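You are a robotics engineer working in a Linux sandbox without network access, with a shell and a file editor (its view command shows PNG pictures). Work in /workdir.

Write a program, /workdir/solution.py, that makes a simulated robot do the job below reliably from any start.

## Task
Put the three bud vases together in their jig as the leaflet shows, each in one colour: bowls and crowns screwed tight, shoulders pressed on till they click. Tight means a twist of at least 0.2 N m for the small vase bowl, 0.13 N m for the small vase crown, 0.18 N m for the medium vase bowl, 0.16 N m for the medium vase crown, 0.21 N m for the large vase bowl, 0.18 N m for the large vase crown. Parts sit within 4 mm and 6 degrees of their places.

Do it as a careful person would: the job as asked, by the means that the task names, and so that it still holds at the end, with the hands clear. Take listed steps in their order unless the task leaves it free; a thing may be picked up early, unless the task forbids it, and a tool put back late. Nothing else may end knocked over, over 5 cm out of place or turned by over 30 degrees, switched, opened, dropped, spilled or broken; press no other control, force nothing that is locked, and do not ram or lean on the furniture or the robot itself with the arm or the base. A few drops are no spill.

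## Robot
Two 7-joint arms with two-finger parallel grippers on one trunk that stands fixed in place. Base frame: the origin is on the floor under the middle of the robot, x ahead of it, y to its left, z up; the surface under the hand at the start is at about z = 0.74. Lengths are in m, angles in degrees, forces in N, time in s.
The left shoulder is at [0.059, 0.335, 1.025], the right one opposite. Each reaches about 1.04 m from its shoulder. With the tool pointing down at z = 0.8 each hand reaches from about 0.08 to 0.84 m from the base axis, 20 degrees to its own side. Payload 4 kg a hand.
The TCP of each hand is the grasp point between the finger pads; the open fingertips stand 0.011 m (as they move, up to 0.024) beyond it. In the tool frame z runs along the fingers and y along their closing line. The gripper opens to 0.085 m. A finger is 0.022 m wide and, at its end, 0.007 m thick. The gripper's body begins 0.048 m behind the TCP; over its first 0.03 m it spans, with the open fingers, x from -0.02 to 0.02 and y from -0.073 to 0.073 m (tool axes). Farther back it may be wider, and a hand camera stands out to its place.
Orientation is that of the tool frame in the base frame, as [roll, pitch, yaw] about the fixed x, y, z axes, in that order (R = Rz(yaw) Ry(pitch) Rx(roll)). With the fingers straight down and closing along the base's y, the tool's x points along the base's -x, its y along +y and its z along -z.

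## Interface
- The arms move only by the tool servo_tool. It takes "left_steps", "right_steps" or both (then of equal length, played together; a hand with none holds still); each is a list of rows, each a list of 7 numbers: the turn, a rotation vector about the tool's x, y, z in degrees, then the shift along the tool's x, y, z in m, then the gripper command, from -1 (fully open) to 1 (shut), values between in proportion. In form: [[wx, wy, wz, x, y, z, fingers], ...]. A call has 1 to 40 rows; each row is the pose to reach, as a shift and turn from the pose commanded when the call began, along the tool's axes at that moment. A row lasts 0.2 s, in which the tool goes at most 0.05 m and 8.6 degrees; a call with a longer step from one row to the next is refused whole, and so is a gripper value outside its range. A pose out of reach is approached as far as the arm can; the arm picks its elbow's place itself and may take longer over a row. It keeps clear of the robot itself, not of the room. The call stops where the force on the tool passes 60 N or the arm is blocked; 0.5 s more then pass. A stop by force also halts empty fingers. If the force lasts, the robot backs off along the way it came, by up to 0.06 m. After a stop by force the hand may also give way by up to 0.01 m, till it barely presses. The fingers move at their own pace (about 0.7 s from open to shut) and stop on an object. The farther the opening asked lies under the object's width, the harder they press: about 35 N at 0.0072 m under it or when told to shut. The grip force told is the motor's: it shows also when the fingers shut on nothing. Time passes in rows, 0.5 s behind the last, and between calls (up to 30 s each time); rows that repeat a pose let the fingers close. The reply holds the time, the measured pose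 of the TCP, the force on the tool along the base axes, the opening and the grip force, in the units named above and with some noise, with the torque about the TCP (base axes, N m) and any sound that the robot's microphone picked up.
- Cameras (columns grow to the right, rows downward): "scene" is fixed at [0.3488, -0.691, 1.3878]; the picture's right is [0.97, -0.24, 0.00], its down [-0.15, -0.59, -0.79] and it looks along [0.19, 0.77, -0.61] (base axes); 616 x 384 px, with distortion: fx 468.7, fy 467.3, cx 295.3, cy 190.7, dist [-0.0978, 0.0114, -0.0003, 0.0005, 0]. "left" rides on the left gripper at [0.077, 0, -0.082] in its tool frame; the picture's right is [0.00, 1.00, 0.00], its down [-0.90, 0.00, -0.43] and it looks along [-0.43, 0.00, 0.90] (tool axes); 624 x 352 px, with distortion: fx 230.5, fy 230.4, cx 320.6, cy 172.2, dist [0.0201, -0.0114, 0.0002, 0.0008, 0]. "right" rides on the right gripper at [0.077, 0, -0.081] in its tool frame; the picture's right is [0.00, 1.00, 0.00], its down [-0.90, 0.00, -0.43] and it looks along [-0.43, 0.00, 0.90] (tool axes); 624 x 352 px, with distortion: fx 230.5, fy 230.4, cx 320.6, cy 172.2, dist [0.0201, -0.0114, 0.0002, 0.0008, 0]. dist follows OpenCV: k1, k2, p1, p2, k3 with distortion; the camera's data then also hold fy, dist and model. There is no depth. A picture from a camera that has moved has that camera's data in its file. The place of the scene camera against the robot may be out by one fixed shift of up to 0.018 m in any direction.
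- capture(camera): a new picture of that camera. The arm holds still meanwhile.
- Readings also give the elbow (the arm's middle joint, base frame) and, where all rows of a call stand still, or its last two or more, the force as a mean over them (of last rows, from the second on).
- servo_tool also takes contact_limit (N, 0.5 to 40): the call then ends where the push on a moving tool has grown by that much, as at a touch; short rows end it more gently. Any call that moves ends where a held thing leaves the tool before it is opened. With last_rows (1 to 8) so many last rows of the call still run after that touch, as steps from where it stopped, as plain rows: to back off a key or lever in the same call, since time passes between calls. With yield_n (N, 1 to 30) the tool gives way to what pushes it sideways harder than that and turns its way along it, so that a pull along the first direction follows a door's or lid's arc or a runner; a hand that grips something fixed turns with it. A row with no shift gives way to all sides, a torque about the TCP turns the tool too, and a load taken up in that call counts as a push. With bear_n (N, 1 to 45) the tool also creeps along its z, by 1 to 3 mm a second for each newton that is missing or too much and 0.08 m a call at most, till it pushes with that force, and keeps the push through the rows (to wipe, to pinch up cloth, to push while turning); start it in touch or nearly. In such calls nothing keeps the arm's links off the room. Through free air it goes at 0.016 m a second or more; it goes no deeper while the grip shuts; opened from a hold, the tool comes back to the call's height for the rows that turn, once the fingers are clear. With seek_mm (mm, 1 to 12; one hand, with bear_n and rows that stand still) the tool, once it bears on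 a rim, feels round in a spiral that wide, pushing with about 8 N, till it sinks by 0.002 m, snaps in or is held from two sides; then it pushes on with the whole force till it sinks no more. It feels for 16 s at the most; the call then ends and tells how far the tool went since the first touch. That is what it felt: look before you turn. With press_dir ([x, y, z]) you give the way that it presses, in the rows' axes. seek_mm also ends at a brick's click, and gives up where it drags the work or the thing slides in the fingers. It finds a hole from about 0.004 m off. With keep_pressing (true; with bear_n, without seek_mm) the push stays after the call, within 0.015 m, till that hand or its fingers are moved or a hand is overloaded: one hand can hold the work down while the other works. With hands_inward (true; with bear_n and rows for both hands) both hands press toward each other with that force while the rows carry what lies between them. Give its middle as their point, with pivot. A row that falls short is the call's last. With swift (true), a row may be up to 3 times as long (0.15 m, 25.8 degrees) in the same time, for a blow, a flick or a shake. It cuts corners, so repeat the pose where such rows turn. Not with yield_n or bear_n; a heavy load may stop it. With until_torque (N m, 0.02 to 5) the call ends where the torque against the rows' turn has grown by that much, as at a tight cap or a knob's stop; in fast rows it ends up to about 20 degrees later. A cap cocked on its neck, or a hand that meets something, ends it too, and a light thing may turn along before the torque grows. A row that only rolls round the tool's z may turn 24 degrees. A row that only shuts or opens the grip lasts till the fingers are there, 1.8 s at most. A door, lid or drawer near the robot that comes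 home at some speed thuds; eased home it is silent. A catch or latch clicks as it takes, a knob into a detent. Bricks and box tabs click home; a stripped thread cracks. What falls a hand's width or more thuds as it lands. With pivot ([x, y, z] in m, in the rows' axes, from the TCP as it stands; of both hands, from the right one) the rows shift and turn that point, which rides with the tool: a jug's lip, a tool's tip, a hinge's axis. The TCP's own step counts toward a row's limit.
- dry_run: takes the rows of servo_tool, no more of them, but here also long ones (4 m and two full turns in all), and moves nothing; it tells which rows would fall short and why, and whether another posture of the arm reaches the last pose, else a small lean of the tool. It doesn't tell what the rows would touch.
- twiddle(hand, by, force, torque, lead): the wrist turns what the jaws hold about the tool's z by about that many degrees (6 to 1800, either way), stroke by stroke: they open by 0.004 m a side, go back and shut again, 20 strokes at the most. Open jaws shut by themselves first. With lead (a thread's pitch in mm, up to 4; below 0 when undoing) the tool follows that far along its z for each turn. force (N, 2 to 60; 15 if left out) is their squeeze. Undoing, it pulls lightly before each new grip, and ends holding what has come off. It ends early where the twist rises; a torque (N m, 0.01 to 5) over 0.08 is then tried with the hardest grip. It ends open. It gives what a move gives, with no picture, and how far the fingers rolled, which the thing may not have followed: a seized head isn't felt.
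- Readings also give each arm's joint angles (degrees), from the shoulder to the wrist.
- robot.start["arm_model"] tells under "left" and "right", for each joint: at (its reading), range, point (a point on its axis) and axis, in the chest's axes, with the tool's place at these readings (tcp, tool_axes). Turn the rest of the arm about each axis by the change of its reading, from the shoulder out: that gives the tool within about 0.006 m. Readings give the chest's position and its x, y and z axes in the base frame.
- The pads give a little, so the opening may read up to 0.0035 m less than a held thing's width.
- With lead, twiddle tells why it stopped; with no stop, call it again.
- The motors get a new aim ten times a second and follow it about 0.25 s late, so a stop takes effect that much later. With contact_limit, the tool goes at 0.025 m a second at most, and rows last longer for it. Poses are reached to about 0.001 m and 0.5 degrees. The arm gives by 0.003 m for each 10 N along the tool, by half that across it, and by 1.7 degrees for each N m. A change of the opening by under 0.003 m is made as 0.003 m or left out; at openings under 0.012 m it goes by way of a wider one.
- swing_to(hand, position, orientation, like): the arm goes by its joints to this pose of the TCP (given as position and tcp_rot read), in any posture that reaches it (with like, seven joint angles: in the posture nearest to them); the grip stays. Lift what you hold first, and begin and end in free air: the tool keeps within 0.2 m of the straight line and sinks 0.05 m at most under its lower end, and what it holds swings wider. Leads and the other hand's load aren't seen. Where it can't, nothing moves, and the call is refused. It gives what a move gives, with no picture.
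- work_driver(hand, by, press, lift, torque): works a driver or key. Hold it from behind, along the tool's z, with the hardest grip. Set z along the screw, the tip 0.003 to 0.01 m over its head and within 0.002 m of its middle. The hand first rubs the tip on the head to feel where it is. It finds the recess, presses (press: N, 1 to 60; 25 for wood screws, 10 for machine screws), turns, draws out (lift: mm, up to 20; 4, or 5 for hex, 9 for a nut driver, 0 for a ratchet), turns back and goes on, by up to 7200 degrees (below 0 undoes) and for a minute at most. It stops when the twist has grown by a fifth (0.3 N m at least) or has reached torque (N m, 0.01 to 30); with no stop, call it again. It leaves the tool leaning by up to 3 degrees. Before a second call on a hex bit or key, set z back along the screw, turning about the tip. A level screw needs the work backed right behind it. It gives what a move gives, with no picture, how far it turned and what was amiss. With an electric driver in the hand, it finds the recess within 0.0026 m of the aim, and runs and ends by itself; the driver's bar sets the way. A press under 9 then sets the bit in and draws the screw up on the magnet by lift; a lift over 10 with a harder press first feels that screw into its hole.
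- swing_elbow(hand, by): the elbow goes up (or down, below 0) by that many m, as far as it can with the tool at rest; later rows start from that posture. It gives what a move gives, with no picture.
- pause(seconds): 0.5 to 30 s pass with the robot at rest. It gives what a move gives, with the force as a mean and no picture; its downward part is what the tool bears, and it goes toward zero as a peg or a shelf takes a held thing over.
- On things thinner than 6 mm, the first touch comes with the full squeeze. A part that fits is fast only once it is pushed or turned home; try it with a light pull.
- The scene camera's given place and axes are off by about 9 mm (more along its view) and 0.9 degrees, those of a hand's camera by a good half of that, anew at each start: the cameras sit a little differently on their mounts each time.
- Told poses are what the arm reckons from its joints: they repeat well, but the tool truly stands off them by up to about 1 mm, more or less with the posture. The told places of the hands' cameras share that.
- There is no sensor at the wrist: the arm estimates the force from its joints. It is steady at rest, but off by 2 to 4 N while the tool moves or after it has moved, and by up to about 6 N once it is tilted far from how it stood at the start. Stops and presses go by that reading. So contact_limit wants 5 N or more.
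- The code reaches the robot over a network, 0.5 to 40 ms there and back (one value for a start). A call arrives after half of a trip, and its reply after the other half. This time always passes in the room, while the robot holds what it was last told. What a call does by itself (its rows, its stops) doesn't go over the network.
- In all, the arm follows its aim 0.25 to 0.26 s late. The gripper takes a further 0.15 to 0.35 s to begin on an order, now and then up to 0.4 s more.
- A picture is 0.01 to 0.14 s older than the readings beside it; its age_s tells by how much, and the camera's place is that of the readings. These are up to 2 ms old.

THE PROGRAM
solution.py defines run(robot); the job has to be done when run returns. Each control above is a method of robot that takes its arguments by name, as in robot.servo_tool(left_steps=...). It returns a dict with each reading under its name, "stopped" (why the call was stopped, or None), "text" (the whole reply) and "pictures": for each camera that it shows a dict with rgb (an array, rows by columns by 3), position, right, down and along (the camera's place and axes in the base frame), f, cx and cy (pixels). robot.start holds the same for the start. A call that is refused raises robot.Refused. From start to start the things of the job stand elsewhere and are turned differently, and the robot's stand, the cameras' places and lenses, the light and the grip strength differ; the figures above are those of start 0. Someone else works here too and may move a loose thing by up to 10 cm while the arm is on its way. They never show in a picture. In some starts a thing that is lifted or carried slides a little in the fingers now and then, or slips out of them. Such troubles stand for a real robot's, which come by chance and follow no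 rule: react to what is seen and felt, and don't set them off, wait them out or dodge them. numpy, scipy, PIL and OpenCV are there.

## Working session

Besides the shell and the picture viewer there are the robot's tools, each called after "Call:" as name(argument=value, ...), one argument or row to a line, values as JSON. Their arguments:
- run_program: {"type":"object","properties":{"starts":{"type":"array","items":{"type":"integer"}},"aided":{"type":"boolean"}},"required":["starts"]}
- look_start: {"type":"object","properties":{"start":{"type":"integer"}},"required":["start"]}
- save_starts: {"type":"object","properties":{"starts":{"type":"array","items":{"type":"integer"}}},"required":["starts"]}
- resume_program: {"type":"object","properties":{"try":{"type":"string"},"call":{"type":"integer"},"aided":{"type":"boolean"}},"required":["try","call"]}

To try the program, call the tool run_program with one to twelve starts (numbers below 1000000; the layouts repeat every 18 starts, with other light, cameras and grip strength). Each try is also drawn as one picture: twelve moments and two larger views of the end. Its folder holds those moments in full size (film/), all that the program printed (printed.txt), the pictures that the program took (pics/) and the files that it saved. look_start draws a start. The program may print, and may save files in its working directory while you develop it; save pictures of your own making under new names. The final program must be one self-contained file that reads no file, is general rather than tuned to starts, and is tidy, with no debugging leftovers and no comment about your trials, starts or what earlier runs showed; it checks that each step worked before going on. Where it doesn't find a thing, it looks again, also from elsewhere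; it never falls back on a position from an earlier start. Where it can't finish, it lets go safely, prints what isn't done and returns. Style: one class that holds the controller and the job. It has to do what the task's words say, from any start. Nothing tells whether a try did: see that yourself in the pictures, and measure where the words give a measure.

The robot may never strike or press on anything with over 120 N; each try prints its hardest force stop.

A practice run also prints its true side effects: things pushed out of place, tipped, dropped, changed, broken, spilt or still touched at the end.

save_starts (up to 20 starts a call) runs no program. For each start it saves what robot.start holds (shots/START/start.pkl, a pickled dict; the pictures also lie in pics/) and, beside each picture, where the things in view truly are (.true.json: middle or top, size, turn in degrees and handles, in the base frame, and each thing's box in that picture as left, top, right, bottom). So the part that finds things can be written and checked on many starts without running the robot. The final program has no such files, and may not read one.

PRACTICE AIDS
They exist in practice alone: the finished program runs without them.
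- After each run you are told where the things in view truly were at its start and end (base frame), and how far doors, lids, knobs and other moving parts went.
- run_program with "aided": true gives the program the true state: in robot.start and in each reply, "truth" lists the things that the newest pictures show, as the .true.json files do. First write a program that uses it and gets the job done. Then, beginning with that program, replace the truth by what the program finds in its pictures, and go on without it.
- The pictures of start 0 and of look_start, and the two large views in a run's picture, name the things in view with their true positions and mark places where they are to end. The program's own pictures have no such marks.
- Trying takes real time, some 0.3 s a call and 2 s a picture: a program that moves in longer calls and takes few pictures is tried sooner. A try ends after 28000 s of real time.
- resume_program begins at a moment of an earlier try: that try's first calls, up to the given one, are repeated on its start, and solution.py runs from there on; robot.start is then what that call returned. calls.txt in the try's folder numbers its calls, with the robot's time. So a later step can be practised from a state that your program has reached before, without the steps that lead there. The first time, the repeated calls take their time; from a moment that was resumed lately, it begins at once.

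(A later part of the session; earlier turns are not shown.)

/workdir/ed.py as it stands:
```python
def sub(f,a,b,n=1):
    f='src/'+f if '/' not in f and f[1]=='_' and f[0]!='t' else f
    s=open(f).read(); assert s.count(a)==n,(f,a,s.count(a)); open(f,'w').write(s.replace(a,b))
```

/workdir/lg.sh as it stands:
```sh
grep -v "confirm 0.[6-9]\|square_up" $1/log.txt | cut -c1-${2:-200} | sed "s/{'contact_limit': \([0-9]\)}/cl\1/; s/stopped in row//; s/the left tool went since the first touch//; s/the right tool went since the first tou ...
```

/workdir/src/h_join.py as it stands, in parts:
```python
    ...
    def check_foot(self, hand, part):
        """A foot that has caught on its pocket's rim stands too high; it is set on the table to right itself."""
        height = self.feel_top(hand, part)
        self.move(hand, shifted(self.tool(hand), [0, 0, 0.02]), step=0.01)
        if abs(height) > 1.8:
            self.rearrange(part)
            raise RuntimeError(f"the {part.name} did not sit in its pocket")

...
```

Call:
run_program(
  starts=[114,115],
  aided=true,
)

```text
start 114: the program ran to its end; ended at 2104 s after 950 calls; force stops 0; side effects: none; picture: runs/027_start114/film.png
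truly, at the start (base frame, m): small vase foot middle [0.561, 0.368, 0.768], turned -151.0 degrees; small vase stem middle [0.525, -0.085, 0.75], turned 44.0 degrees; medium vase foot middle [0.649, 0.153, 0.771], turned 103.0 degrees; medium vase stem middle [0.721, -0.117, 0.751], turned -61.0 degrees; large vase foot middle [0.84, 0.262, 0.774], turned -2.0 degrees; large vase stem middle [0.69, 0.019, 0.753], turned -93.0 degrees; small vase bowl middle [0.828, -0.382, 0.757], turned -75.0 degrees; small vase shoulder middle [0.744, -0.433, 0.759], turned 135.0 degrees; small vase crown middle [0.475, 0.143, 0.754], turned -32.0 degrees; medium vase bowl middle [0.519, -0.387, 0.759], turned 91.0 degrees; medium vase shoulder middle [0.754, 0.14, 0.762], turned 109.0 degrees; medium vase crown middle [0.783, -0.043, 0.755], turned -81.0 degrees; large vase bowl middle [0.752, -0.279, 0.761], turned -25.0 degrees; large vase shoulder middle [0.615, -0.3, 0.764], turned -163.0 degrees; large vase crown middle [0.46, 0.246, 0.757], turned 123.0 degrees
truly, at the end (base frame, m): small vase foot middle [0.612, 0.03, 0.778], turned -91.0 degrees; small vase stem middle [0.611, 0.03, 0.789], turned 38.0 degrees; medium vase foot middle [0.612, -0.07, 0.781], turned 89.0 degrees; medium vase stem middle [0.612, -0.071, 0.794], turned -79.0 degrees; large vase foot middle [0.612, -0.17, 0.784], turned -89.0 degrees; large vase stem middle [0.612, -0.17, 0.799], turned 67.0 degrees; small vase bowl middle [0.612, 0.03, 0.816], turned -158.0 degrees; small vase shoulder middle [0.612, 0.03, 0.848], turned 143.0 degrees; small vase crown middle [0.612, 0.03, 0.875], turned -34.0 degrees; medium vase bowl middle [0.612, -0.07, 0.824], turned -31.0 degrees; medium vase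 shoulder middle [0.612, -0.07, 0.861], turned 37.0 degrees; medium vase crown middle [0.612, -0.07, 0.892], turned -112.0 degrees; large vase bowl middle [0.612, -0.17, 0.833], turned -29.0 degrees; large vase shoulder middle [0.612, -0.17, 0.875], turned -145.0 degrees; large vase crown middle [0.612, -0.17, 0.91], turned 55.0 degrees
all three vases are put together
2104.2 #950 END real 2954s cpu 79s elbow-wall 0.169 {'servo_tool': (713, 1764), 'swing_to': (11, 30), 'capture': (217, 234), 'twiddle': (9, 850)}

start 115: the program ran to its end; ended at 1796 s after 796 calls; force stops 0; side effects: none; picture: runs/027_start115/film.png
truly, at the start (base frame, m): small vase foot middle [0.762, 0.348, 0.768], turned 22.0 degrees; small vase stem middle [0.876, 0.269, 0.75], turned 39.0 degrees; medium vase foot middle [0.49, 0.281, 0.771], turned -142.0 degrees; medium vase stem middle [0.675, 0.432, 0.751], turned -15.0 degrees; large vase foot middle [0.685, 0.158, 0.774], turned 97.0 degrees; large vase stem middle [0.563, 0.362, 0.753], turned 165.0 degrees; small vase bowl middle [0.779, -0.241, 0.757], turned -100.0 degrees; small vase shoulder middle [0.603, -0.444, 0.759], turned -107.0 degrees; small vase crown middle [0.597, 0.199, 0.754], turned -109.0 degrees; medium vase bowl middle [0.399, -0.241, 0.759], turned 119.0 degrees; medium vase shoulder middle [0.676, -0.015, 0.762], turned 153.0 degrees; medium vase crown middle [0.506, -0.243, 0.755], turned 40.0 degrees; large vase bowl middle [0.761, -0.384, 0.761], turned -79.0 degrees; large vase shoulder middle [0.636, -0.235, 0.764], turned -128.0 degrees; large vase crown middle [0.734, 0.261, 0.757], turned -114.0 degrees
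truly, at the end (base frame, m): small vase foot middle [0.562, 0.08, 0.778], turned 29.0 degrees; medium vase foot middle [0.562, -0.02, 0.781], turned -89.0 degrees; large vase foot middle [0.562, -0.12, 0.784], turned 149.0 degrees; large vase stem middle [0.562, -0.12, 0.799], turned -78.0 degrees; small vase bowl middle [0.562, 0.08, 0.816], turned 134.0 degrees; small vase shoulder middle [0.562, 0.08, 0.848], turned -93.0 degrees; small vase crown middle [0.562, 0.08, 0.875], turned -119.0 degrees; medium vase bowl middle [0.562, -0.02, 0.824], turned -20.0 degrees; medium vase shoulder middle [0.562, -0.02, 0.861], turned 128.0 degrees; medium vase crown middle [0.562, -0.02, 0.892], turned -3.0 degrees; large vase bowl middle [0.562, -0.12, 0.833], turned -76.0 degrees; large vase shoulder middle [0.562, -0.12, 0.875], turned -163.0 degrees; large vase crown middle [0.562, -0.12, 0.91], turned 132.0 degrees; leaflet middle [0.93, -0.03, 0.873], turned -90.0 degrees
all three vases are put together
1795.9 #796 END real 2554s cpu 52s elbow-wall 0.182 {'servo_tool': (597, 1386), 'swing_to': (7, 16), 'capture': (183, 202), 'twiddle': (9, 902)}
```

```bash
cd /workdir; for r in 114 115; do ./lg.sh runs/027_start$r 165 | grep -v "seated\|recognise\|twiddle\|joined\|bear_n': 5\|cl6 z\|measure" | sed 's/ yaw.*pitch//' ; done
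```

```text
  84.2 #50    jig [0.6135, -0.0704] [0.6131, -0.0709] wall 0.524 tilted []
  84.2 #50 PICK small foot left [0.563, 0.368, 0.8] 0->0 w 0.005 to seat
  84.2 #50    SLIDE 2.9 mm 0 deg
 111.1 #64    servo {} z 0.8180 F [-0.3, 1.4, 0.4] [' 9 : the held thing left the tool']
setback: the small vase foot slipped out of the fingers
 126.3 #71    found small foot [0.558, 0.253, 0.74] tilt 0 err[1.5, 0.2, -0.6] tilt 0 dyaw -1.0
 126.3 #71 PICK small foot left [0.558, 0.253, 0.8] 0->0 w 0.005 to seat
 148.8 #86    servo cl6 gap 0.4 F [-0.8, 0.6, 2.1] [' 8  touch']
 148.8 #86    MISS small foot [1.1, -3.8, 0.0]
 152.6 #89    servo cl6 gap 6.2 F [-2.7, 2.2, 4.7] []
 158.5 #93    top small foot 4.7
 159.8 #94 PICK small foot left [0.614, 0.03, 0.81] 0->0 w 0.005 to [0.47, 0.03]
 161.5 #96    confirm 0.00 [0.0, 0.0] err[1.6, 0.6, -3.6] tilt 10 dyaw 2.9 w 0.0299
 165.1 #99    confirm 0.00 [0.0, 0.0] err[1.6, 0.6, -3.6] tilt 10 dyaw 2.9 w 0.0299
 168.0 #102    confirm 0.00 [0.0, 0.0] err[2.6, -1.4, -3.6] tilt 7 dyaw -4.1 w 0.0048
setback: the small vase foot did not sit in its pocket
 175.6 #105 PICK small foot left [0.471, 0.029, 0.8] 0->0 w 0.005 to seat
 194.7 #120    servo cl6 gap 0.1 F [-1.5, 0.2, 1.8] [' 7  touch']
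 204.3 #127    top small foot 1.6
 208.2 #130 PICK medium foot left [0.65, 0.153, 0.805] 0->0 w 0.006 to seat
 229.6 #145    servo cl6 gap 0.3 F [-1.7, 0.4, 2.5] [' 9  touch']
 236.2 #149    top medium foot 1.8
 237.5 #150 PICK medium foot right [0.614, -0.07, 0.815] 0->0 w 0.006 to [0.47, -0.01]
 247.0 #153    confirm 0.00 [0.0, 0.0] err[0.5, -0.4, -0.6] tilt 0 dyaw -0.1 w 0.0297
 250.3 #156    confirm 0.00 [0.0, 0.0] err[0.5, -0.4, -0.6] tilt 0 dyaw -0.1 w 0.0297
 255.8 #162    confirm 0.00 [0.0, 0.0] err[1.5, -1.4, -0.6] tilt 0 dyaw -0.1 w 0.0055
setback: the medium vase foot did not sit in its pocket
 263.6 #165 PICK medium foot right [0.472, -0.011, 0.805] 0->0 w 0.006 to seat
 281.9 #180    servo cl6 gap 4.1 F [-0.2, -0.3, -1.1] [' 7  touch']
 299.0 #181    servo {'bear_n': 10, 'seek_mm': 3} gap 3.6 F [-1.6, 0.1, 3.5] [': [0.0007, -0.0002, -0.0005]']
 303.8 #184    withdrew medium foot []
setback: the medium vase foot does not go into its place
 310.8 #187 PICK medium foot right [0.471, -0.011, 0.805] 0->0 w 0.006 to seat
 332.4 #205    servo cl6 gap 0.1 F [-0.5, -0.4, 0.5] [' 9  touch']
 332.4 #205    MISS medium foot [2.6, 3.1, 0.0]
 336.1 #208    servo cl6 gap 7.2 F [-3.2, 0.1, 3.4] []
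 345.7 #215    top medium foot 4.4
 347.0 #216 PICK medium foot right [0.613, -0.071, 0.815] 0->0 w 0.006 to [0.47, -0.01]
 348.4 #218    confirm 0.00 [0.0, 0.0] err[1.1, 0.1, -3.6] tilt 8 dyaw 5.9 w 0.0299
 352.1 #221    confirm 0.00 [0.0, 0.0] err[1.1, 0.1, -3.6] tilt 8 dyaw 5.9 w 0.0299
 355.9 #225    confirm 0.00 [0.0, 0.0] err[1.1, -1.9, -6.6] tilt 0 dyaw 10.9 w 0.0055
setback: the medium vase foot did not sit in its pocket
 363.9 #228 PICK medium foot right [0.471, -0.011, 0.805] 0->0 w 0.006 to seat
 386.8 #246    servo cl6 gap 3.8 F [-1.8, 1.0, -1.6] [' 6  touch']
 403.9 #247    servo {'bear_n': 10, 'seek_mm': 3} gap -0.5 F [-5.8, -2.6, 6.6] [': [-0.0003, 0.0003, -0.0043]']
 414.7 #255    top medium foot 0.6
 420.5 #259 PICK large foot left [0.837, 0.262, 0.809] 25->25 w 0.008 to [0.45, -0.01]
 452.4 #275 PICK large foot right [0.451, -0.011, 0.81] 0->0 w 0.008 to seat
 452.4 #275    SLIDE 2.9 mm 4 deg
 480.6 #294    servo cl6 gap 7.6 F [-1.6, 0.0, 0.3] [' 5  touch']
 497.7 #295    servo {'bear_n': 10, 'seek_mm': 3} gap 6.1 F [0.3, 1.3, 5.6] [': [0.0005, -0.0003, -0.0016]']
 502.5 #298    withdrew large foot []
setback: the large vase foot does not go into its place
 509.1 #301 PICK large foot right [0.471, -0.17, 0.81] 0->0 w 0.008 to seat
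 527.0 #316    servo cl6 gap 0.2 F [-1.1, 0.3, -1.2] [' 8  touch']
 536.2 #323    top large foot 0.4
 540.1 #326 PICK small stem right [0.527, -0.085, 0.767] 0->0 w 0.02 to seat
 540.1 #326    SLIDE 1.7 mm -4 deg
 564.4 #345    servo cl6 gap 2.4 F [-1.0, 0.6, 0.2] [' 16  touch']
 564.4 #345    MISS small stem [16.4, -4.5, 0.0]
setback: the small vase stem is not on its rod
 638.4 #371    found small stem [0.708, 0.006, 0.748] tilt 76 err[0.9, -0.3, -0.1] tilt 107
 638.4 #371    found large stem [0.694, 0.018, 0.74] tilt 0 err[1.7, -1.2, 0.0] tilt 0
 660.1 #377    found small stem [0.708, 0.006, 0.748] tilt 76 err[0.9, -0.2, -0.1] tilt 107
 660.1 #377 PICK small stem right [0.714, -0.012, 0.769] -25->51 w 0.02 to [0.47, 0.01]
 707.7 #398    found small stem [0.49, 0.01, 0.74] tilt 0 err[1.1, -0.5, -0.4] tilt 180
 707.7 #398 PICK small stem left [0.49, 0.01, 0.767] 0->0 w 0.02 to seat
 745.9 #418    servo cl6 gap 0.1 F [-1.3, 1.2, 3.0] [' 19  touch']
 752.0 #422 PICK medium stem right [0.721, -0.117, 0.769] 0->0 w 0.02 to seat
 752.0 #422    SLIDE 1.7 mm -4 deg
 782.8 #441    servo cl6 gap 2.3 F [-0.2, 0.4, 1.0] [' 18  touch']
 790.5 #446 PICK large stem left [0.692, 0.018, 0.771] 5->5 w 0.021 to [0.49, -0.01]
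 818.9 #459 PICK large stem right [0.492, -0.011, 0.771] 0->0 w 0.021 to seat
 851.0 #478    servo cl6 gap 0.2 F [-1.3, 0.4, 0.1] [' 21  touch']
 851.0 #478    MISS large stem [-2.9, 16.7, 0.0]
setback: the large vase stem is not on its rod
 876.7 #492    found large stem [0.543, -0.023, 0.748] tilt 76 err[0.7, -0.5, 0.4] tilt 103
 894.9 #498    found large stem [0.543, -0.023, 0.749] tilt 79 err[1.2, -0.6, 0.0] tilt 103
 894.9 #498 PICK large stem right [0.541, -0.013, 0.771] 0->0 w 0.031 to [0.49, -0.02]
 935.8 #519    found large stem [0.479, -0.029, 0.748] tilt 78 err[0.6, -0.8, 0.0] tilt 103
 954.0 #525    found large stem [0.479, -0.029, 0.748] tilt 77 err[0.7, -0.9, 0.0] tilt 103
 954.0 #525 PICK large stem right [0.493, -0.031, 0.769] -5->60 w 0.021 to [0.46, -0.02]
 993.4 #547    found large stem [0.479, -0.029, 0.74] tilt 0 err[1.4, -0.5, 0.0] tilt 180
 993.4 #547 PICK large stem right [0.479, -0.029, 0.771] 0->0 w 0.021 to seat
1020.9 #564    servo cl6 gap 0.1 F [-0.3, 1.0, -0.9] [' 22  touch']
1027.0 #568 PICK small bowl right [0.824, -0.383, 0.779] 20->20 w 0.044 to [0.64, -0.41]
1049.7 #582 PICK small bowl right [0.644, -0.411, 0.78] 0->0 w 0.044 to seat
1049.7 #582    SLIDE 2.8 mm 0 deg
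1074.5 #600    servo cl6 gap 2.7 F [0.4, -1.0, 0.3] [' 6  touch']
1079.4 #603    withdrew small bowl [('foot', 'err[1.6, -0.9, -0.6] tilt 0 dyaw -1.1'), ('stem', 'err[1.6, -1.9, 0.3] tilt 180')]
setback: the small vase bowl does not go into its place
1086.8 #606 PICK small bowl right [0.492, -0.01, 0.78] 0->0 w 0.044 to seat
1107.3 #624    servo cl6 gap -0.1 F [0.1, -0.1, -0.1] [' 7  touch']
1215.8 #629 PICK medium bowl right [0.519, -0.387, 0.783] 0->0 w 0.052 to seat
1215.8 #629    SLIDE 2.8 mm 0 deg
1240.8 #648    servo cl6 gap 2.8 F [-1.2, 0.1, -0.5] [' 5  touch']
1245.6 #651    withdrew medium bowl [('foot', 'err[1.0, -0.9, -0.6] tilt 0 dyaw -1.1'), ('stem', 'err[1.0, -0.9, -0.0] tilt 0')]
setback: the medium vase bowl does not go into its place
1253.5 #654 PICK medium bowl right [0.472, -0.071, 0.783] 0->0 w 0.052 to seat
1266.4 #666    servo {} z 0.8264 F [0.3, -0.3, -0.8] [' 5 : the held thing left the tool']
setback: the medium vase bowl slipped out of the fingers
1280.6 #673    found medium bowl [0.473, -0.069, 0.74] tilt 0 err[1.4, -0.3, 0.1] tilt 0
1280.6 #673 PICK medium bowl right [0.473, -0.069, 0.783] 0->0 w 0.052 to seat
1302.7 #690    servo cl6 gap 0.1 F [-1.0, -0.7, -0.3] [' 6  touch']
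1408.3 #695 PICK large bowl right [0.751, -0.279, 0.786] 0->0 w 0.06 to seat
1430.9 #712    servo cl6 gap 0.2 F [0.7, -1.2, -0.2] [' 7  touch']
1535.0 #717 PICK small shoulder right [0.745, -0.434, 0.764] 0->0 w 0.043 to seat
1565.2 #738    servo cl6 gap -0.1 F [-1.3, -0.6, 0.5] [' 7  touch']
1572.2 #742    top small shoulder 1.2
1574.3 #743    servo {'bear_n': 28} z 0.8919 F [-4.9, -3.4, 28.1] ['heard: snap']
1579.3 #747 PICK medium shoulder left [0.756, 0.139, 0.765] 15->15 w 0.051 to [0.47, -0.01]
1610.5 #761 PICK medium shoulder right [0.472, -0.01, 0.763] 0->0 w 0.051 to seat
1610.5 #761    SLIDE 1.1 mm -4 deg
1640.2 #781    servo cl6 gap 1.0 F [1.0, 0.7, 1.1] [' 6  touch']
1650.3 #788    top medium shoulder 1.1
1652.5 #789    servo {'bear_n': 28} z 0.9071 F [-6.0, -3.8, 28.2] ['heard: snap']
1657.3 #793 PICK large shoulder right [0.616, -0.301, 0.763] 0->0 w 0.058 to seat
1683.0 #813    servo cl6 gap 0.1 F [1.0, 0.8, 0.9] [' 7  touch']
1693.1 #820    top large shoulder 2.1
1695.2 #821    servo {'bear_n': 28} z 0.9232 F [-6.5, -1.8, 27.5] ['heard: snap']
1700.0 #825 PICK small crown left [0.476, 0.143, 0.78] 0->0 w 0.036 to seat
1700.0 #825    SLIDE 2.8 mm 0 deg
1725.3 #843    servo cl6 gap 3.3 F [-3.1, 1.7, 2.5] [' 6  touch']
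1730.1 #846    withdrew small crown [('bowl', 'err[1.4, -0.1, 0.1] tilt 0'), ('shoulder', 'err[1.4, -0.1, -0.0] tilt 0')]
setback: the small vase crown does not go into its place
1738.4 #849 PICK small crown left [0.49, 0.029, 0.78] 0->0 w 0.036 to seat
1755.0 #863    servo cl6 gap 0.7 F [-2.9, 2.4, 3.0] [' 6  touch']
1817.7 #867 PICK medium crown right [0.779, -0.046, 0.781] 25->25 w 0.043 to [0.66, -0.31]
1849.2 #882 PICK medium crown right [0.665, -0.311, 0.782] 0->0 w 0.043 to seat
1872.5 #899    servo cl6 gap 0.1 F [-0.8, 0.6, 0.8] [' 8  touch']
1946.8 #903 PICK large crown left [0.462, 0.247, 0.784] 0->0 w 0.05 to [0.45, -0.01]
1980.8 #919 PICK large crown right [0.453, -0.01, 0.784] 0->0 w 0.05 to seat
2009.3 #938    servo cl6 gap -0.6 F [-1.1, -0.7, 0.7] [' 6  touch']
all three vases are put together
  85.2 #50    jig [0.5613, -0.0193] [0.5612, -0.019] wall 0.572 tilted []
  85.2 #50 PICK small foot left [0.761, 0.349, 0.8] 0->0 w 0.005 to seat
  85.2 #50    SLIDE 2.9 mm 0 deg
 129.5 #70    servo cl6 gap 3.1 F [-0.4, -2.4, 1.6] [' 6  touch']
 146.7 #71    servo {'bear_n': 10, 'seek_mm': 3} gap 2.2 F [-6.8, -1.3, 8.5] [': [0.0006, 0.0002, -0.0008]']
 152.4 #75    withdrew small foot []
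setback: the small vase foot does not go into its place
 159.7 #78 PICK small foot left [0.42, 0.08, 0.8] 0->0 w 0.005 to seat
 181.3 #96    servo cl6 gap -0.3 F [-0.9, -1.1, 1.3] [' 9  touch']
 181.3 #96    MISS small foot [-3.4, -2.2, 0.0]
 185.2 #99    servo cl6 gap 5.2 F [-1.0, -0.2, 4.0] []
 195.2 #106    top small foot -0.1
 199.1 #109 PICK medium foot left [0.489, 0.282, 0.805] 0->0 w 0.006 to seat
 201.7 #111    confirm LOST -0.22875979333842267
setback: the medium vase foot is not where it was
 215.0 #117    found medium foot [0.53, 0.239, 0.74] tilt 0 err[-1.0, 0.9, -0.6] tilt 0 dyaw -0.5
 215.0 #117 PICK medium foot left [0.53, 0.239, 0.805] 0->0 w 0.006 to seat
 231.2 #129    servo {} z 0.8843 F [-1.5, -1.5, -0.7] [' 9 : the held thing left the tool']
setback: the medium vase foot slipped out of the fingers
 246.0 #136    found medium foot [0.521, 0.16, 0.74] tilt 0 err[-1.3, 0.8, -0.6] tilt 0 dyaw -1.0
 246.0 #136 PICK medium foot left [0.521, 0.16, 0.805] 0->0 w 0.006 to seat
 261.3 #148    servo {} z 0.8361 F [-2.4, -1.3, -0.7] [' 5 : the held thing left the tool']
setback: the medium vase foot slipped out of the fingers
 276.2 #155    found medium foot [0.521, 0.159, 0.74] tilt 0 err[-1.0, 1.0, -0.6] tilt 0 dyaw -0.5
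 276.2 #155 PICK medium foot left [0.521, 0.159, 0.805] 0->0 w 0.006 to seat
 302.8 #173    servo cl6 gap 0.1 F [-0.7, -1.5, 0.4] [' 9  touch']
 302.8 #173    MISS medium foot [-3.6, 1.8, 0.0]
 306.5 #176    servo cl6 gap 5.8 F [-1.4, -3.1, 1.6] []
 315.9 #183    top medium foot 0.1
 321.1 #187 PICK large foot left [0.684, 0.159, 0.81] 0->0 w 0.008 to seat
 321.1 #187    SLIDE 0.0 mm 7 deg
 346.0 #205    servo cl6 gap 5.7 F [-0.9, -1.2, -1.3] [' 7  touch']
 354.7 #206    servo {'bear_n': 10, 'seek_mm': 3} gap 5.1 F [-1.7, 0.4, 7.1] [': [-0.0078, -0.0026, -0.0005]']
 360.4 #210    withdrew large foot []
setback: the large vase foot does not go into its place
 367.9 #213 PICK large foot left [0.419, -0.12, 0.81] 0->0 w 0.008 to seat
 390.4 #231    servo cl6 gap -0.3 F [-1.5, -2.7, 1.1] [' 8  touch']
 398.9 #237    top large foot -0.3
 402.8 #240 PICK small stem left [0.872, 0.271, 0.769] 30->30 w 0.02 to [0.67, 0.32]
 423.8 #251 PICK small stem left [0.67, 0.32, 0.767] 0->0 w 0.02 to seat
 450.7 #270    servo cl6 gap 0.1 F [-1.2, -2.1, 0.1] [' 19  touch']
 457.0 #274 PICK medium stem left [0.673, 0.432, 0.769] 0->0 w 0.02 to seat
 457.0 #274    SLIDE 3.4 mm 0 deg
 487.9 #294    servo cl6 gap 3.8 F [-1.2, -2.7, -0.8] [' 19  touch']
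 493.8 #298 PICK large stem left [0.563, 0.362, 0.771] 0->0 w 0.021 to seat
 493.8 #298    SLIDE 0.0 mm 4 deg
 523.6 #316    servo cl6 gap 0.4 F [-2.4, -1.1, 1.0] [' 21  touch']
 523.6 #316    MISS large stem [2.6, 16.8, 0.0]
setback: the large vase stem is not on its rod
 554.4 #331    found large stem [0.578, -0.04, 0.765] tilt 83 err[-1.7, 1.7, -0.0] tilt 77
 572.6 #337    found large stem [0.579, -0.039, 0.766] tilt 85 err[-1.7, 1.7, -0.1] tilt 77
 572.6 #337 PICK large stem right [0.587, -0.058, 0.788] 0->0 w 0.022 to [0.44, -0.04]
 590.0 #349    servo {} z 0.8583 F [0.8, -0.7, 1.1] [' 6 : the held thing left the tool']
setback: the large vase stem slipped out of the fingers
 607.3 #356    found large stem [0.699, -0.039, 0.748] tilt 74 err[-0.4, 1.6, 0.7] tilt 77
 628.7 #362    found large stem [0.699, -0.04, 0.748] tilt 78 err[-0.1, 1.2, 0.0] tilt 77
 628.7 #362 PICK large stem right [0.715, -0.033, 0.771] 0->0 w 0.031 to [0.45, -0.04]
 667.3 #383    found large stem [0.437, -0.052, 0.748] tilt 78 err[-1.3, 0.7, 0.0] tilt 77
 685.0 #389    found large stem [0.437, -0.052, 0.749] tilt 79 err[-1.3, 0.8, 0.0] tilt 77
 685.0 #389 PICK large stem right [0.439, -0.035, 0.768] -15->60 w 0.021 to [0.42, -0.05]
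 711.3 #403 PICK large stem left [0.438, -0.06, 0.771] 0->0 w 0.021 to seat
 750.2 #425    servo cl6 gap -0.3 F [-2.8, -1.4, -1.0] [' 22  touch']
 756.2 #429 PICK small bowl right [0.776, -0.24, 0.78] 15->15 w 0.044 to [0.65, -0.34]
 784.2 #444 PICK small bowl right [0.652, -0.339, 0.78] 0->0 w 0.044 to seat
 784.2 #444    SLIDE 2.8 mm 0 deg
 811.4 #464    servo cl6 gap 3.0 F [0.5, 1.1, 2.4] [' 6  touch']
 816.2 #467    withdrew small bowl [('foot', 'err[-1.1, 0.5, -0.6] tilt 0 dyaw -2.9'), ('stem', 'err[-1.1, 0.5, 0.3] tilt 0')]
setback: the small vase bowl does not go into its place
 823.7 #470 PICK small bowl right [0.438, 0.041, 0.78] 0->0 w 0.044 to seat
 844.4 #489    servo cl6 gap 1.1 F [1.2, 3.0, 2.5] [' 6  touch']
 968.7 #499 PICK medium bowl right [0.399, -0.241, 0.783] 0->0 w 0.052 to seat
 992.1 #517    servo cl6 gap -0.1 F [0.4, 0.0, 2.3] [' 7  touch']
1097.4 #522 PICK large bowl right [0.762, -0.383, 0.786] 0->0 w 0.06 to seat
1122.4 #540    servo cl6 gap -0.3 F [1.8, 0.4, 1.4] [' 7  touch']
1224.9 #545 PICK small shoulder right [0.603, -0.443, 0.764] 0->0 w 0.043 to seat
1249.7 #560    servo cl6 gap -0.1 F [-0.9, 0.5, 3.6] [' 7  touch']
1259.5 #567    top small shoulder 1.4
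1261.6 #568    servo {'bear_n': 28} z 0.8917 F [-5.0, -4.4, 28.3] ['heard: snap']
1266.6 #572 PICK medium shoulder right [0.675, -0.014, 0.763] 0->0 w 0.051 to seat
1292.4 #592    servo cl6 gap -0.5 F [0.4, 0.7, 2.7] [' 7  touch']
1299.2 #596    top medium shoulder 1.4
1301.3 #597    servo {'bear_n': 28} z 0.9076 F [-5.1, -2.6, 28.7] ['heard: snap']
1306.0 #601 PICK large shoulder right [0.636, -0.234, 0.763] 0->0 w 0.058 to seat
1330.0 #619    servo cl6 gap 0.1 F [-0.3, 1.5, 3.1] [' 7  touch']
1339.6 #626    top large shoulder 2.0
1341.7 #627    servo {'bear_n': 28} z 0.9233 F [-5.1, -0.2, 27.6] ['heard: snap']
1346.5 #631 PICK small crown left [0.595, 0.202, 0.779] 0->0 w 0.037 to seat
1346.5 #631    SLIDE 2.8 mm 0 deg
1378.9 #653    servo cl6 gap 3.0 F [-0.8, -2.3, -1.5] [' 7  touch']
1383.8 #656    withdrew small crown [('bowl', 'err[-0.3, 1.2, 0.1] tilt 0'), ('shoulder', 'err[-0.3, 1.2, -0.0] tilt 0')]
setback: the small vase crown does not go into its place
1391.9 #659 PICK small crown left [0.438, 0.081, 0.779] 0->0 w 0.037 to seat
1411.7 #676    servo cl6 gap 0.3 F [-0.7, -3.2, 1.4] [' 7  touch']
1474.1 #680 PICK medium crown right [0.506, -0.243, 0.782] 0->0 w 0.043 to seat
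1474.1 #680    SLIDE 2.8 mm 0 deg
1502.6 #698    servo cl6 gap 3.1 F [0.1, 1.1, 3.1] [' 6  touch']
1507.4 #701    withdrew medium crown [('bowl', 'err[-0.2, 0.7, 1.0] tilt 0'), ('shoulder', 'err[-0.2, 0.7, 0.5] tilt 0')]
setback: the medium vase crown does not go into its place
1515.6 #704 PICK medium crown right [0.439, -0.019, 0.782] 0->0 w 0.043 to seat
1535.4 #721    servo cl6 gap 0.2 F [1.8, 0.8, 3.8] [' 6  touch']
1609.0 #725 PICK large crown left [0.732, 0.261, 0.784] 5->5 w 0.049 to [0.42, 0.04]
1638.3 #740 PICK large crown right [0.42, 0.041, 0.784] 0->0 w 0.05 to seat
1638.3 #740    SLIDE 2.8 mm 0 deg
1669.0 #761    servo cl6 gap 2.4 F [0.6, 1.1, 2.8] [' 6  touch']
1673.9 #764    withdrew large crown [('bowl', 'err[-1.1, 1.5, 0.4] tilt 0'), ('shoulder', 'err[-1.1, 1.5, -0.6] tilt 0')]
setback: the large vase crown does not go into its place
1682.8 #767 PICK large crown right [0.419, -0.119, 0.784] 0->0 w 0.05 to seat
1702.9 #784    servo cl6 gap 0.4 F [-0.2, 2.0, 2.4] [' 8  touch']
all three vases are put together
```

```bash
cd /workdir && python3 - <<'E'
from ed import sub
sub('h_join.py','if abs(height) > 1.8:','if abs(height) > 2.4:')
E
rm -f TORTURE; python3 mkdev.py final; python3 lint.py; cp -r src v/src_028; cp solution.py v/solution_028.py; grep -c "" solution.py; grep -n "devlog\|open(\|truth" solution.py; tail -5 solution.py
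```

```text
long lines: []
1497
        print("not joined: " + ", ".join(undone) if undone else "all three vases are put together")


def run(robot):
    VaseAssembler(robot).run()
```

Call:
run_program(
  starts=[200,201,202,203],
)

```text
start 200: the program ran to its end; ended at 1335 s after 543 calls; force stops 0; side effects: none; picture: runs/028_start200/film.png
truly, at the start (base frame, m): small vase foot middle [0.518, 0.339, 0.768], turned -164.0 degrees; small vase stem middle [0.545, 0.398, 0.75], turned 100.0 degrees; medium vase foot middle [0.348, 0.149, 0.771], turned -168.0 degrees; medium vase stem middle [0.582, 0.198, 0.751], turned -118.0 degrees; large vase foot middle [0.824, 0.371, 0.774], turned 117.0 degrees; large vase stem middle [0.462, 0.121, 0.753], turned -22.0 degrees; small vase bowl middle [0.684, -0.104, 0.757], turned 83.0 degrees; small vase shoulder middle [0.766, -0.37, 0.759], turned -35.0 degrees; small vase crown middle [0.724, 0.046, 0.754], turned -21.0 degrees; medium vase bowl middle [0.585, -0.28, 0.759], turned 107.0 degrees; medium vase shoulder middle [0.39, 0.06, 0.762], turned -94.0 degrees; medium vase crown middle [0.379, -0.25, 0.755], turned -114.0 degrees; large vase bowl middle [0.47, -0.019, 0.761], turned 104.0 degrees; large vase shoulder middle [0.714, 0.21, 0.764], turned 11.0 degrees; large vase crown middle [0.631, 0.009, 0.757], turned 77.0 degrees
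truly, at the end (base frame, m): small vase foot middle [0.562, 0.08, 0.778], turned -151.0 degrees; small vase stem middle [0.562, 0.08, 0.789], turned 93.0 degrees; medium vase foot middle [0.562, -0.02, 0.781], turned -149.0 degrees; medium vase stem middle [0.562, -0.02, 0.794], turned -151.0 degrees; large vase foot middle [0.562, -0.119, 0.784], turned 150.0 degrees; large vase stem middle [0.563, -0.119, 0.799], turned -14.0 degrees; small vase bowl middle [0.562, 0.08, 0.816], turned 14.0 degrees; small vase shoulder middle [0.562, 0.08, 0.848], turned -33.0 degrees; small vase crown middle [0.562, 0.08, 0.875], turned 4.0 degrees; medium vase bowl middle [0.562, -0.02, 0.825], turned 103.0 degrees; medium vase shoulder middle [0.562, -0.02, 0.861], turned -142.0 degrees; medium vase crown middle [0.562, -0.02, 0.893], turned -127.0 degrees; large vase bowl middle [0.562, -0.119, 0.833], turned 57.0 degrees; large vase shoulder middle [0.562, -0.119, 0.875], turned -111.0 degrees; large vase crown middle [0.562, -0.119, 0.91], turned 20.0 degrees; leaflet middle [0.915, -0.105, 0.873], turned -85.0 degrees
joined the small vase foot
joined the medium vase foot
setback: the large vase foot slipped out of the fingers
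setback: the large vase foot does not go into its place
joined the large vase foot
joined the small vase stem
joined the medium vase stem
joined the large vase stem
joined the small vase bowl
joined the medium vase bowl
joined the large vase bowl
joined the small vase shoulder
joined the medium vase shoulder
joined the large vase shoulder
joined the small vase crown
joined the medium vase crown
joined the large vase crown
all three vases are put together

start 201: the program ran to its end; ended at 1270 s after 513 calls; force stops 0; side effects: none; picture: runs/028_start201/film.png
truly, at the start (base frame, m): small vase foot middle [0.533, 0.241, 0.768], turned 79.0 degrees; small vase stem middle [0.732, 0.117, 0.75], turned -147.0 degrees; medium vase foot middle [0.513, 0.436, 0.771], turned -102.0 degrees; medium vase stem middle [0.619, 0.479, 0.751], turned -95.0 degrees; large vase foot middle [0.389, 0.063, 0.774], turned 174.0 degrees; large vase stem middle [0.728, -0.074, 0.753], turned -44.0 degrees; small vase bowl middle [0.398, -0.251, 0.757], turned -163.0 degrees; small vase shoulder middle [0.641, -0.306, 0.759], turned 144.0 degrees; small vase crown middle [0.649, 0.15, 0.754], turned -83.0 degrees; medium vase bowl middle [0.556, -0.231, 0.759], turned 168.0 degrees; medium vase shoulder middle [0.665, 0.021, 0.762], turned 97.0 degrees; medium vase crown middle [0.838, -0.277, 0.755], turned -45.0 degrees; large vase bowl middle [0.722, -0.182, 0.761], turned -70.0 degrees; large vase shoulder middle [0.402, -0.153, 0.764], turned -128.0 degrees; large vase crown middle [0.695, 0.286, 0.757], turned -126.0 degrees
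truly, at the end (base frame, m): small vase foot middle [0.512, 0.13, 0.778], turned 88.0 degrees; medium vase foot middle [0.512, 0.03, 0.781], turned -91.0 degrees; large vase foot middle [0.512, -0.07, 0.784], turned -149.0 degrees; small vase bowl middle [0.512, 0.13, 0.816], turned 103.0 degrees; small vase shoulder middle [0.512, 0.13, 0.848], turned 138.0 degrees; small vase crown middle [0.512, 0.13, 0.875], turned -69.0 degrees; medium vase bowl middle [0.512, 0.03, 0.825], turned 155.0 degrees; medium vase shoulder middle [0.512, 0.03, 0.861], turned 125.0 degrees; medium vase crown middle [0.512, 0.03, 0.893], turned -50.0 degrees; large vase bowl middle [0.512, -0.07, 0.833], turned -52.0 degrees; large vase shoulder middle [0.512, -0.07, 0.875], turned -73.0 degrees; large vase crown middle [0.512, -0.07, 0.91], turned -122.0 degrees; leaflet middle [0.876, 0.03, 0.873], turned -90.0 degrees
joined the small vase foot
setback: the medium vase foot slipped out of the fingers
joined the medium vase foot
setback: the large vase foot is not where it was
joined the large vase foot
joined the small vase stem
joined the medium vase stem
joined the large vase stem
joined the small vase bowl
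joined the medium vase bowl
joined the large vase bowl
setback: the small vase shoulder does not go into its place
joined the small vase shoulder
joined the medium vase shoulder
joined the large vase shoulder
joined the small vase crown
joined the medium vase crown
joined the large vase crown
all three vases are put together

start 202: the program ran to its end; ended at 1289 s after 491 calls; force stops 0; side effects: none; picture: runs/028_start202/film.png
truly, at the start (base frame, m): small vase foot middle [0.665, 0.146, 0.768], turned -1.0 degrees; small vase stem middle [0.666, -0.005, 0.75], turned -134.0 degrees; medium vase foot middle [0.45, 0.249, 0.771], turned -85.0 degrees; medium vase stem middle [0.48, 0.326, 0.751], turned 110.0 degrees; large vase foot middle [0.579, 0.223, 0.774], turned -164.0 degrees; large vase stem middle [0.78, -0.013, 0.753], turned 67.0 degrees; small vase bowl middle [0.718, -0.335, 0.757], turned 172.0 degrees; small vase shoulder middle [0.655, -0.414, 0.759], turned 114.0 degrees; small vase crown middle [0.483, -0.039, 0.754], turned 141.0 degrees; medium vase bowl middle [0.398, -0.026, 0.759], turned -142.0 degrees; medium vase shoulder middle [0.454, 0.14, 0.762], turned 22.0 degrees; medium vase crown middle [0.886, -0.333, 0.755], turned -172.0 degrees; large vase bowl middle [0.637, -0.263, 0.761], turned 10.0 degrees; large vase shoulder middle [0.434, -0.196, 0.764], turned 42.0 degrees; large vase crown middle [0.66, 0.315, 0.757], turned -173.0 degrees
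truly, at the end (base frame, m): small vase foot middle [0.562, 0.08, 0.778], turned 29.0 degrees; small vase stem middle [0.562, 0.08, 0.789], turned -105.0 degrees; medium vase foot middle [0.562, -0.02, 0.781], turned -90.0 degrees; medium vase stem middle [0.561, -0.02, 0.794], turned 111.0 degrees; large vase foot middle [0.562, -0.12, 0.784], turned -151.0 degrees; large vase stem middle [0.562, -0.119, 0.799], turned 91.0 degrees; small vase bowl middle [0.562, 0.08, 0.816], turned 120.0 degrees; small vase shoulder middle [0.562, 0.08, 0.848], turned 119.0 degrees; small vase crown middle [0.562, 0.08, 0.875], turned -46.0 degrees; medium vase bowl middle [0.562, -0.02, 0.824], turned 51.0 degrees; medium vase shoulder middle [0.562, -0.02, 0.861], turned 50.0 degrees; medium vase crown middle [0.562, -0.02, 0.892], turned -172.0 degrees; large vase bowl middle [0.562, -0.12, 0.833], turned 2.0 degrees; large vase shoulder middle [0.562, -0.12, 0.875], turned -3.0 degrees; large vase crown middle [0.562, -0.12, 0.91], turned 102.0 degrees; leaflet middle [0.921, -0.007, 0.873], turned -89.0 degrees
joined the small vase foot
joined the medium vase foot
joined the large vase foot
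joined the small vase stem
joined the medium vase stem
joined the large vase stem
joined the small vase bowl
joined the medium vase bowl
joined the large vase bowl
joined the small vase shoulder
setback: the medium vase shoulder is not where it was
joined the medium vase shoulder
joined the large vase shoulder
joined the small vase crown
joined the medium vase crown
joined the large vase crown
all three vases are put together

start 203: the program ran to its end; ended at 1463 s after 576 calls; force stops 0; side effects: none; picture: runs/028_start203/film.png
truly, at the start (base frame, m): small vase foot middle [0.528, 0.133, 0.768], turned -122.0 degrees; small vase stem middle [0.643, -0.089, 0.75], turned 91.0 degrees; medium vase foot middle [0.769, 0.275, 0.771], turned 41.0 degrees; medium vase stem middle [0.505, 0.415, 0.751], turned -176.0 degrees; large vase foot middle [0.514, 0.269, 0.774], turned -97.0 degrees; large vase stem middle [0.491, 0.031, 0.753], turned 173.0 degrees; small vase bowl middle [0.41, -0.121, 0.757], turned -103.0 degrees; small vase shoulder middle [0.972, -0.166, 0.759], turned -92.0 degrees; small vase crown middle [0.759, 0.055, 0.754], turned -140.0 degrees; medium vase bowl middle [0.769, -0.271, 0.759], turned 103.0 degrees; medium vase shoulder middle [0.731, 0.145, 0.762], turned 74.0 degrees; medium vase crown middle [0.544, -0.193, 0.755], turned 65.0 degrees; large vase bowl middle [0.701, -0.169, 0.761], turned -58.0 degrees; large vase shoulder middle [0.744, -0.033, 0.764], turned 133.0 degrees; large vase crown middle [0.818, 0.483, 0.757], turned -20.0 degrees
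truly, at the end (base frame, m): small vase foot middle [0.612, 0.18, 0.778], turned -91.0 degrees; small vase stem middle [0.612, 0.179, 0.789], turned 72.0 degrees; medium vase foot middle [0.612, 0.08, 0.781], turned 29.0 degrees; medium vase stem middle [0.612, 0.08, 0.794], turned 176.0 degrees; large vase foot middle [0.612, -0.02, 0.784], turned -89.0 degrees; large vase stem middle [0.612, -0.02, 0.799], turned -151.0 degrees; small vase bowl middle [0.612, 0.18, 0.816], turned -109.0 degrees; small vase shoulder middle [0.612, 0.18, 0.848], turned -95.0 degrees; small vase crown middle [0.612, 0.18, 0.875], turned -85.0 degrees; medium vase bowl middle [0.612, 0.08, 0.824], turned 77.0 degrees; medium vase shoulder middle [0.612, 0.08, 0.861], turned 96.0 degrees; medium vase crown middle [0.612, 0.08, 0.892], turned 109.0 degrees; large vase bowl middle [0.612, -0.02, 0.833], turned -72.0 degrees; large vase shoulder middle [0.612, -0.02, 0.875], turned 55.0 degrees; large vase crown middle [0.612, -0.02, 0.91], turned 149.0 degrees; leaflet middle [0.982, 0.122, 0.873], turned -91.0 degrees
setback: the small vase foot slipped out of the fingers
joined the small vase foot
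joined the medium vase foot
joined the large vase foot
joined the small vase stem
joined the medium vase stem
joined the large vase stem
joined the small vase bowl
setback: the medium vase bowl slipped out of the fingers
joined the medium vase bowl
joined the large vase bowl
joined the small vase shoulder
joined the medium vase shoulder
joined the large vase shoulder
joined the small vase crown
joined the medium vase crown
setback: the large vase crown slipped out of the fingers
joined the large vase crown
all three vases are put together
```

View /workdir/runs/028_start201/film.png

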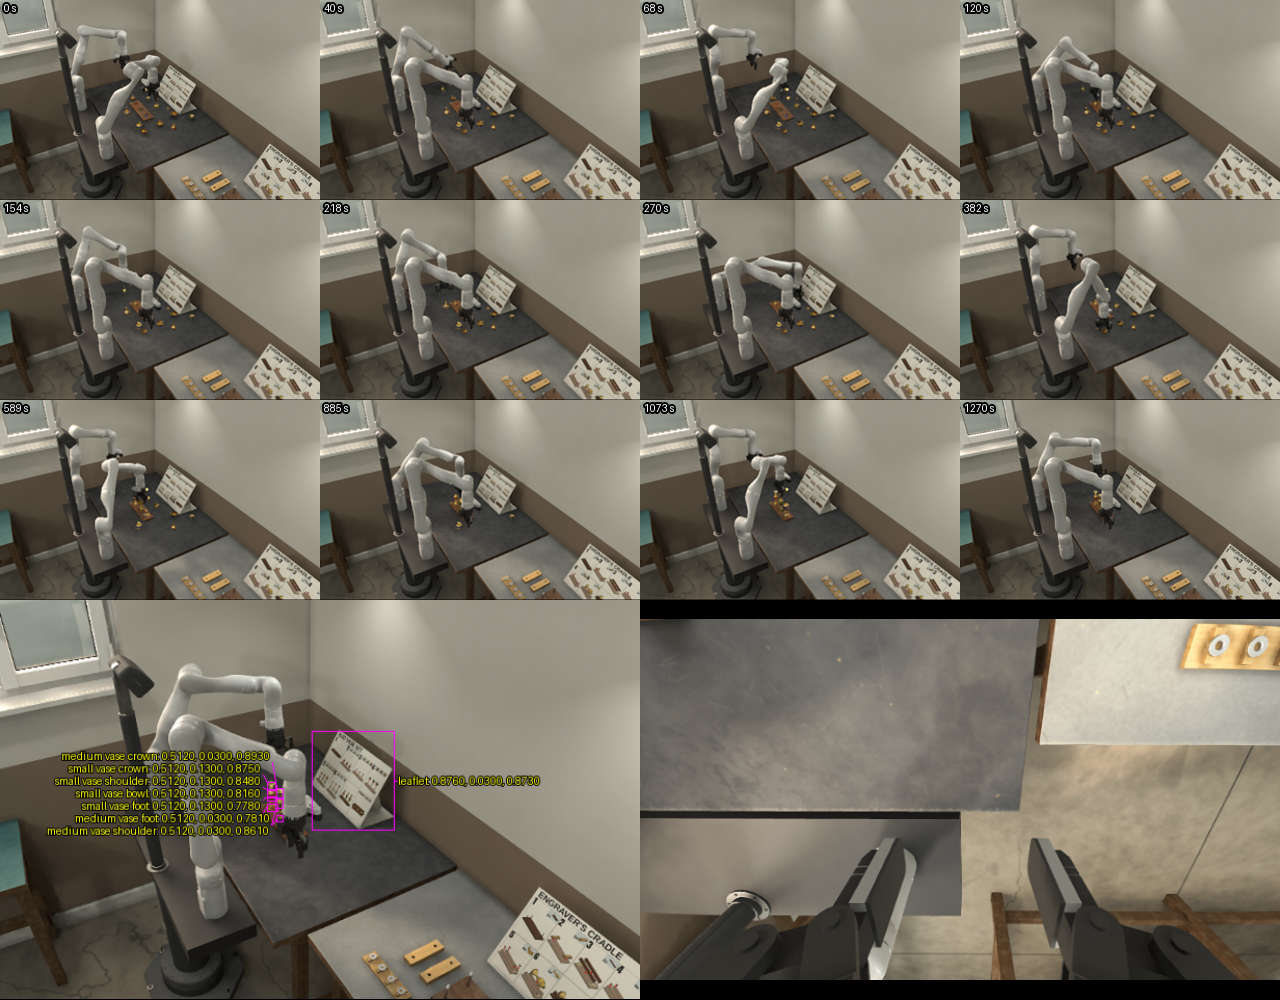

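```bash
cd /workdir
ls runs/028_start201; grep -c . runs/028_start201/calls.txt; grep -i "twiddle" runs/028_start201/calls.txt | cut -c1-300 | head -20
```

```text
calls.txt
film
film.png
pics
printed.txt
solution.py
513
250 461.7 s twiddle
251 502.0 s twiddle
270 588.9 s twiddle
271 625.6 s twiddle
294 717.5 s twiddle
295 754.3 s twiddle
439 1019.7 s twiddle
478 1148.7 s twiddle
504 1248.2 s twiddle
```

```bash
cd /workdir && cat > lastpics.py <<'E'
import sys,glob,cv2,numpy as np
rows=[]
for r in sys.argv[1:]:
    f=sorted(glob.glob(r+'/pics/*.png'),key=lambda p:int(p.split('/')[-1].split('_')[0]))[-3:]
    rows.append(np.hstack([cv2.imread(p)[:300,60:570] for p in f]))
cv2.imwrite('v/last.png',np.vstack(rows))
E
python3 lastpics.py runs/028_start20?; ls runs/028_start201/pics | tail -4
```

```text
562_left.json
562_left.png
564_left.json
564_left.png
```

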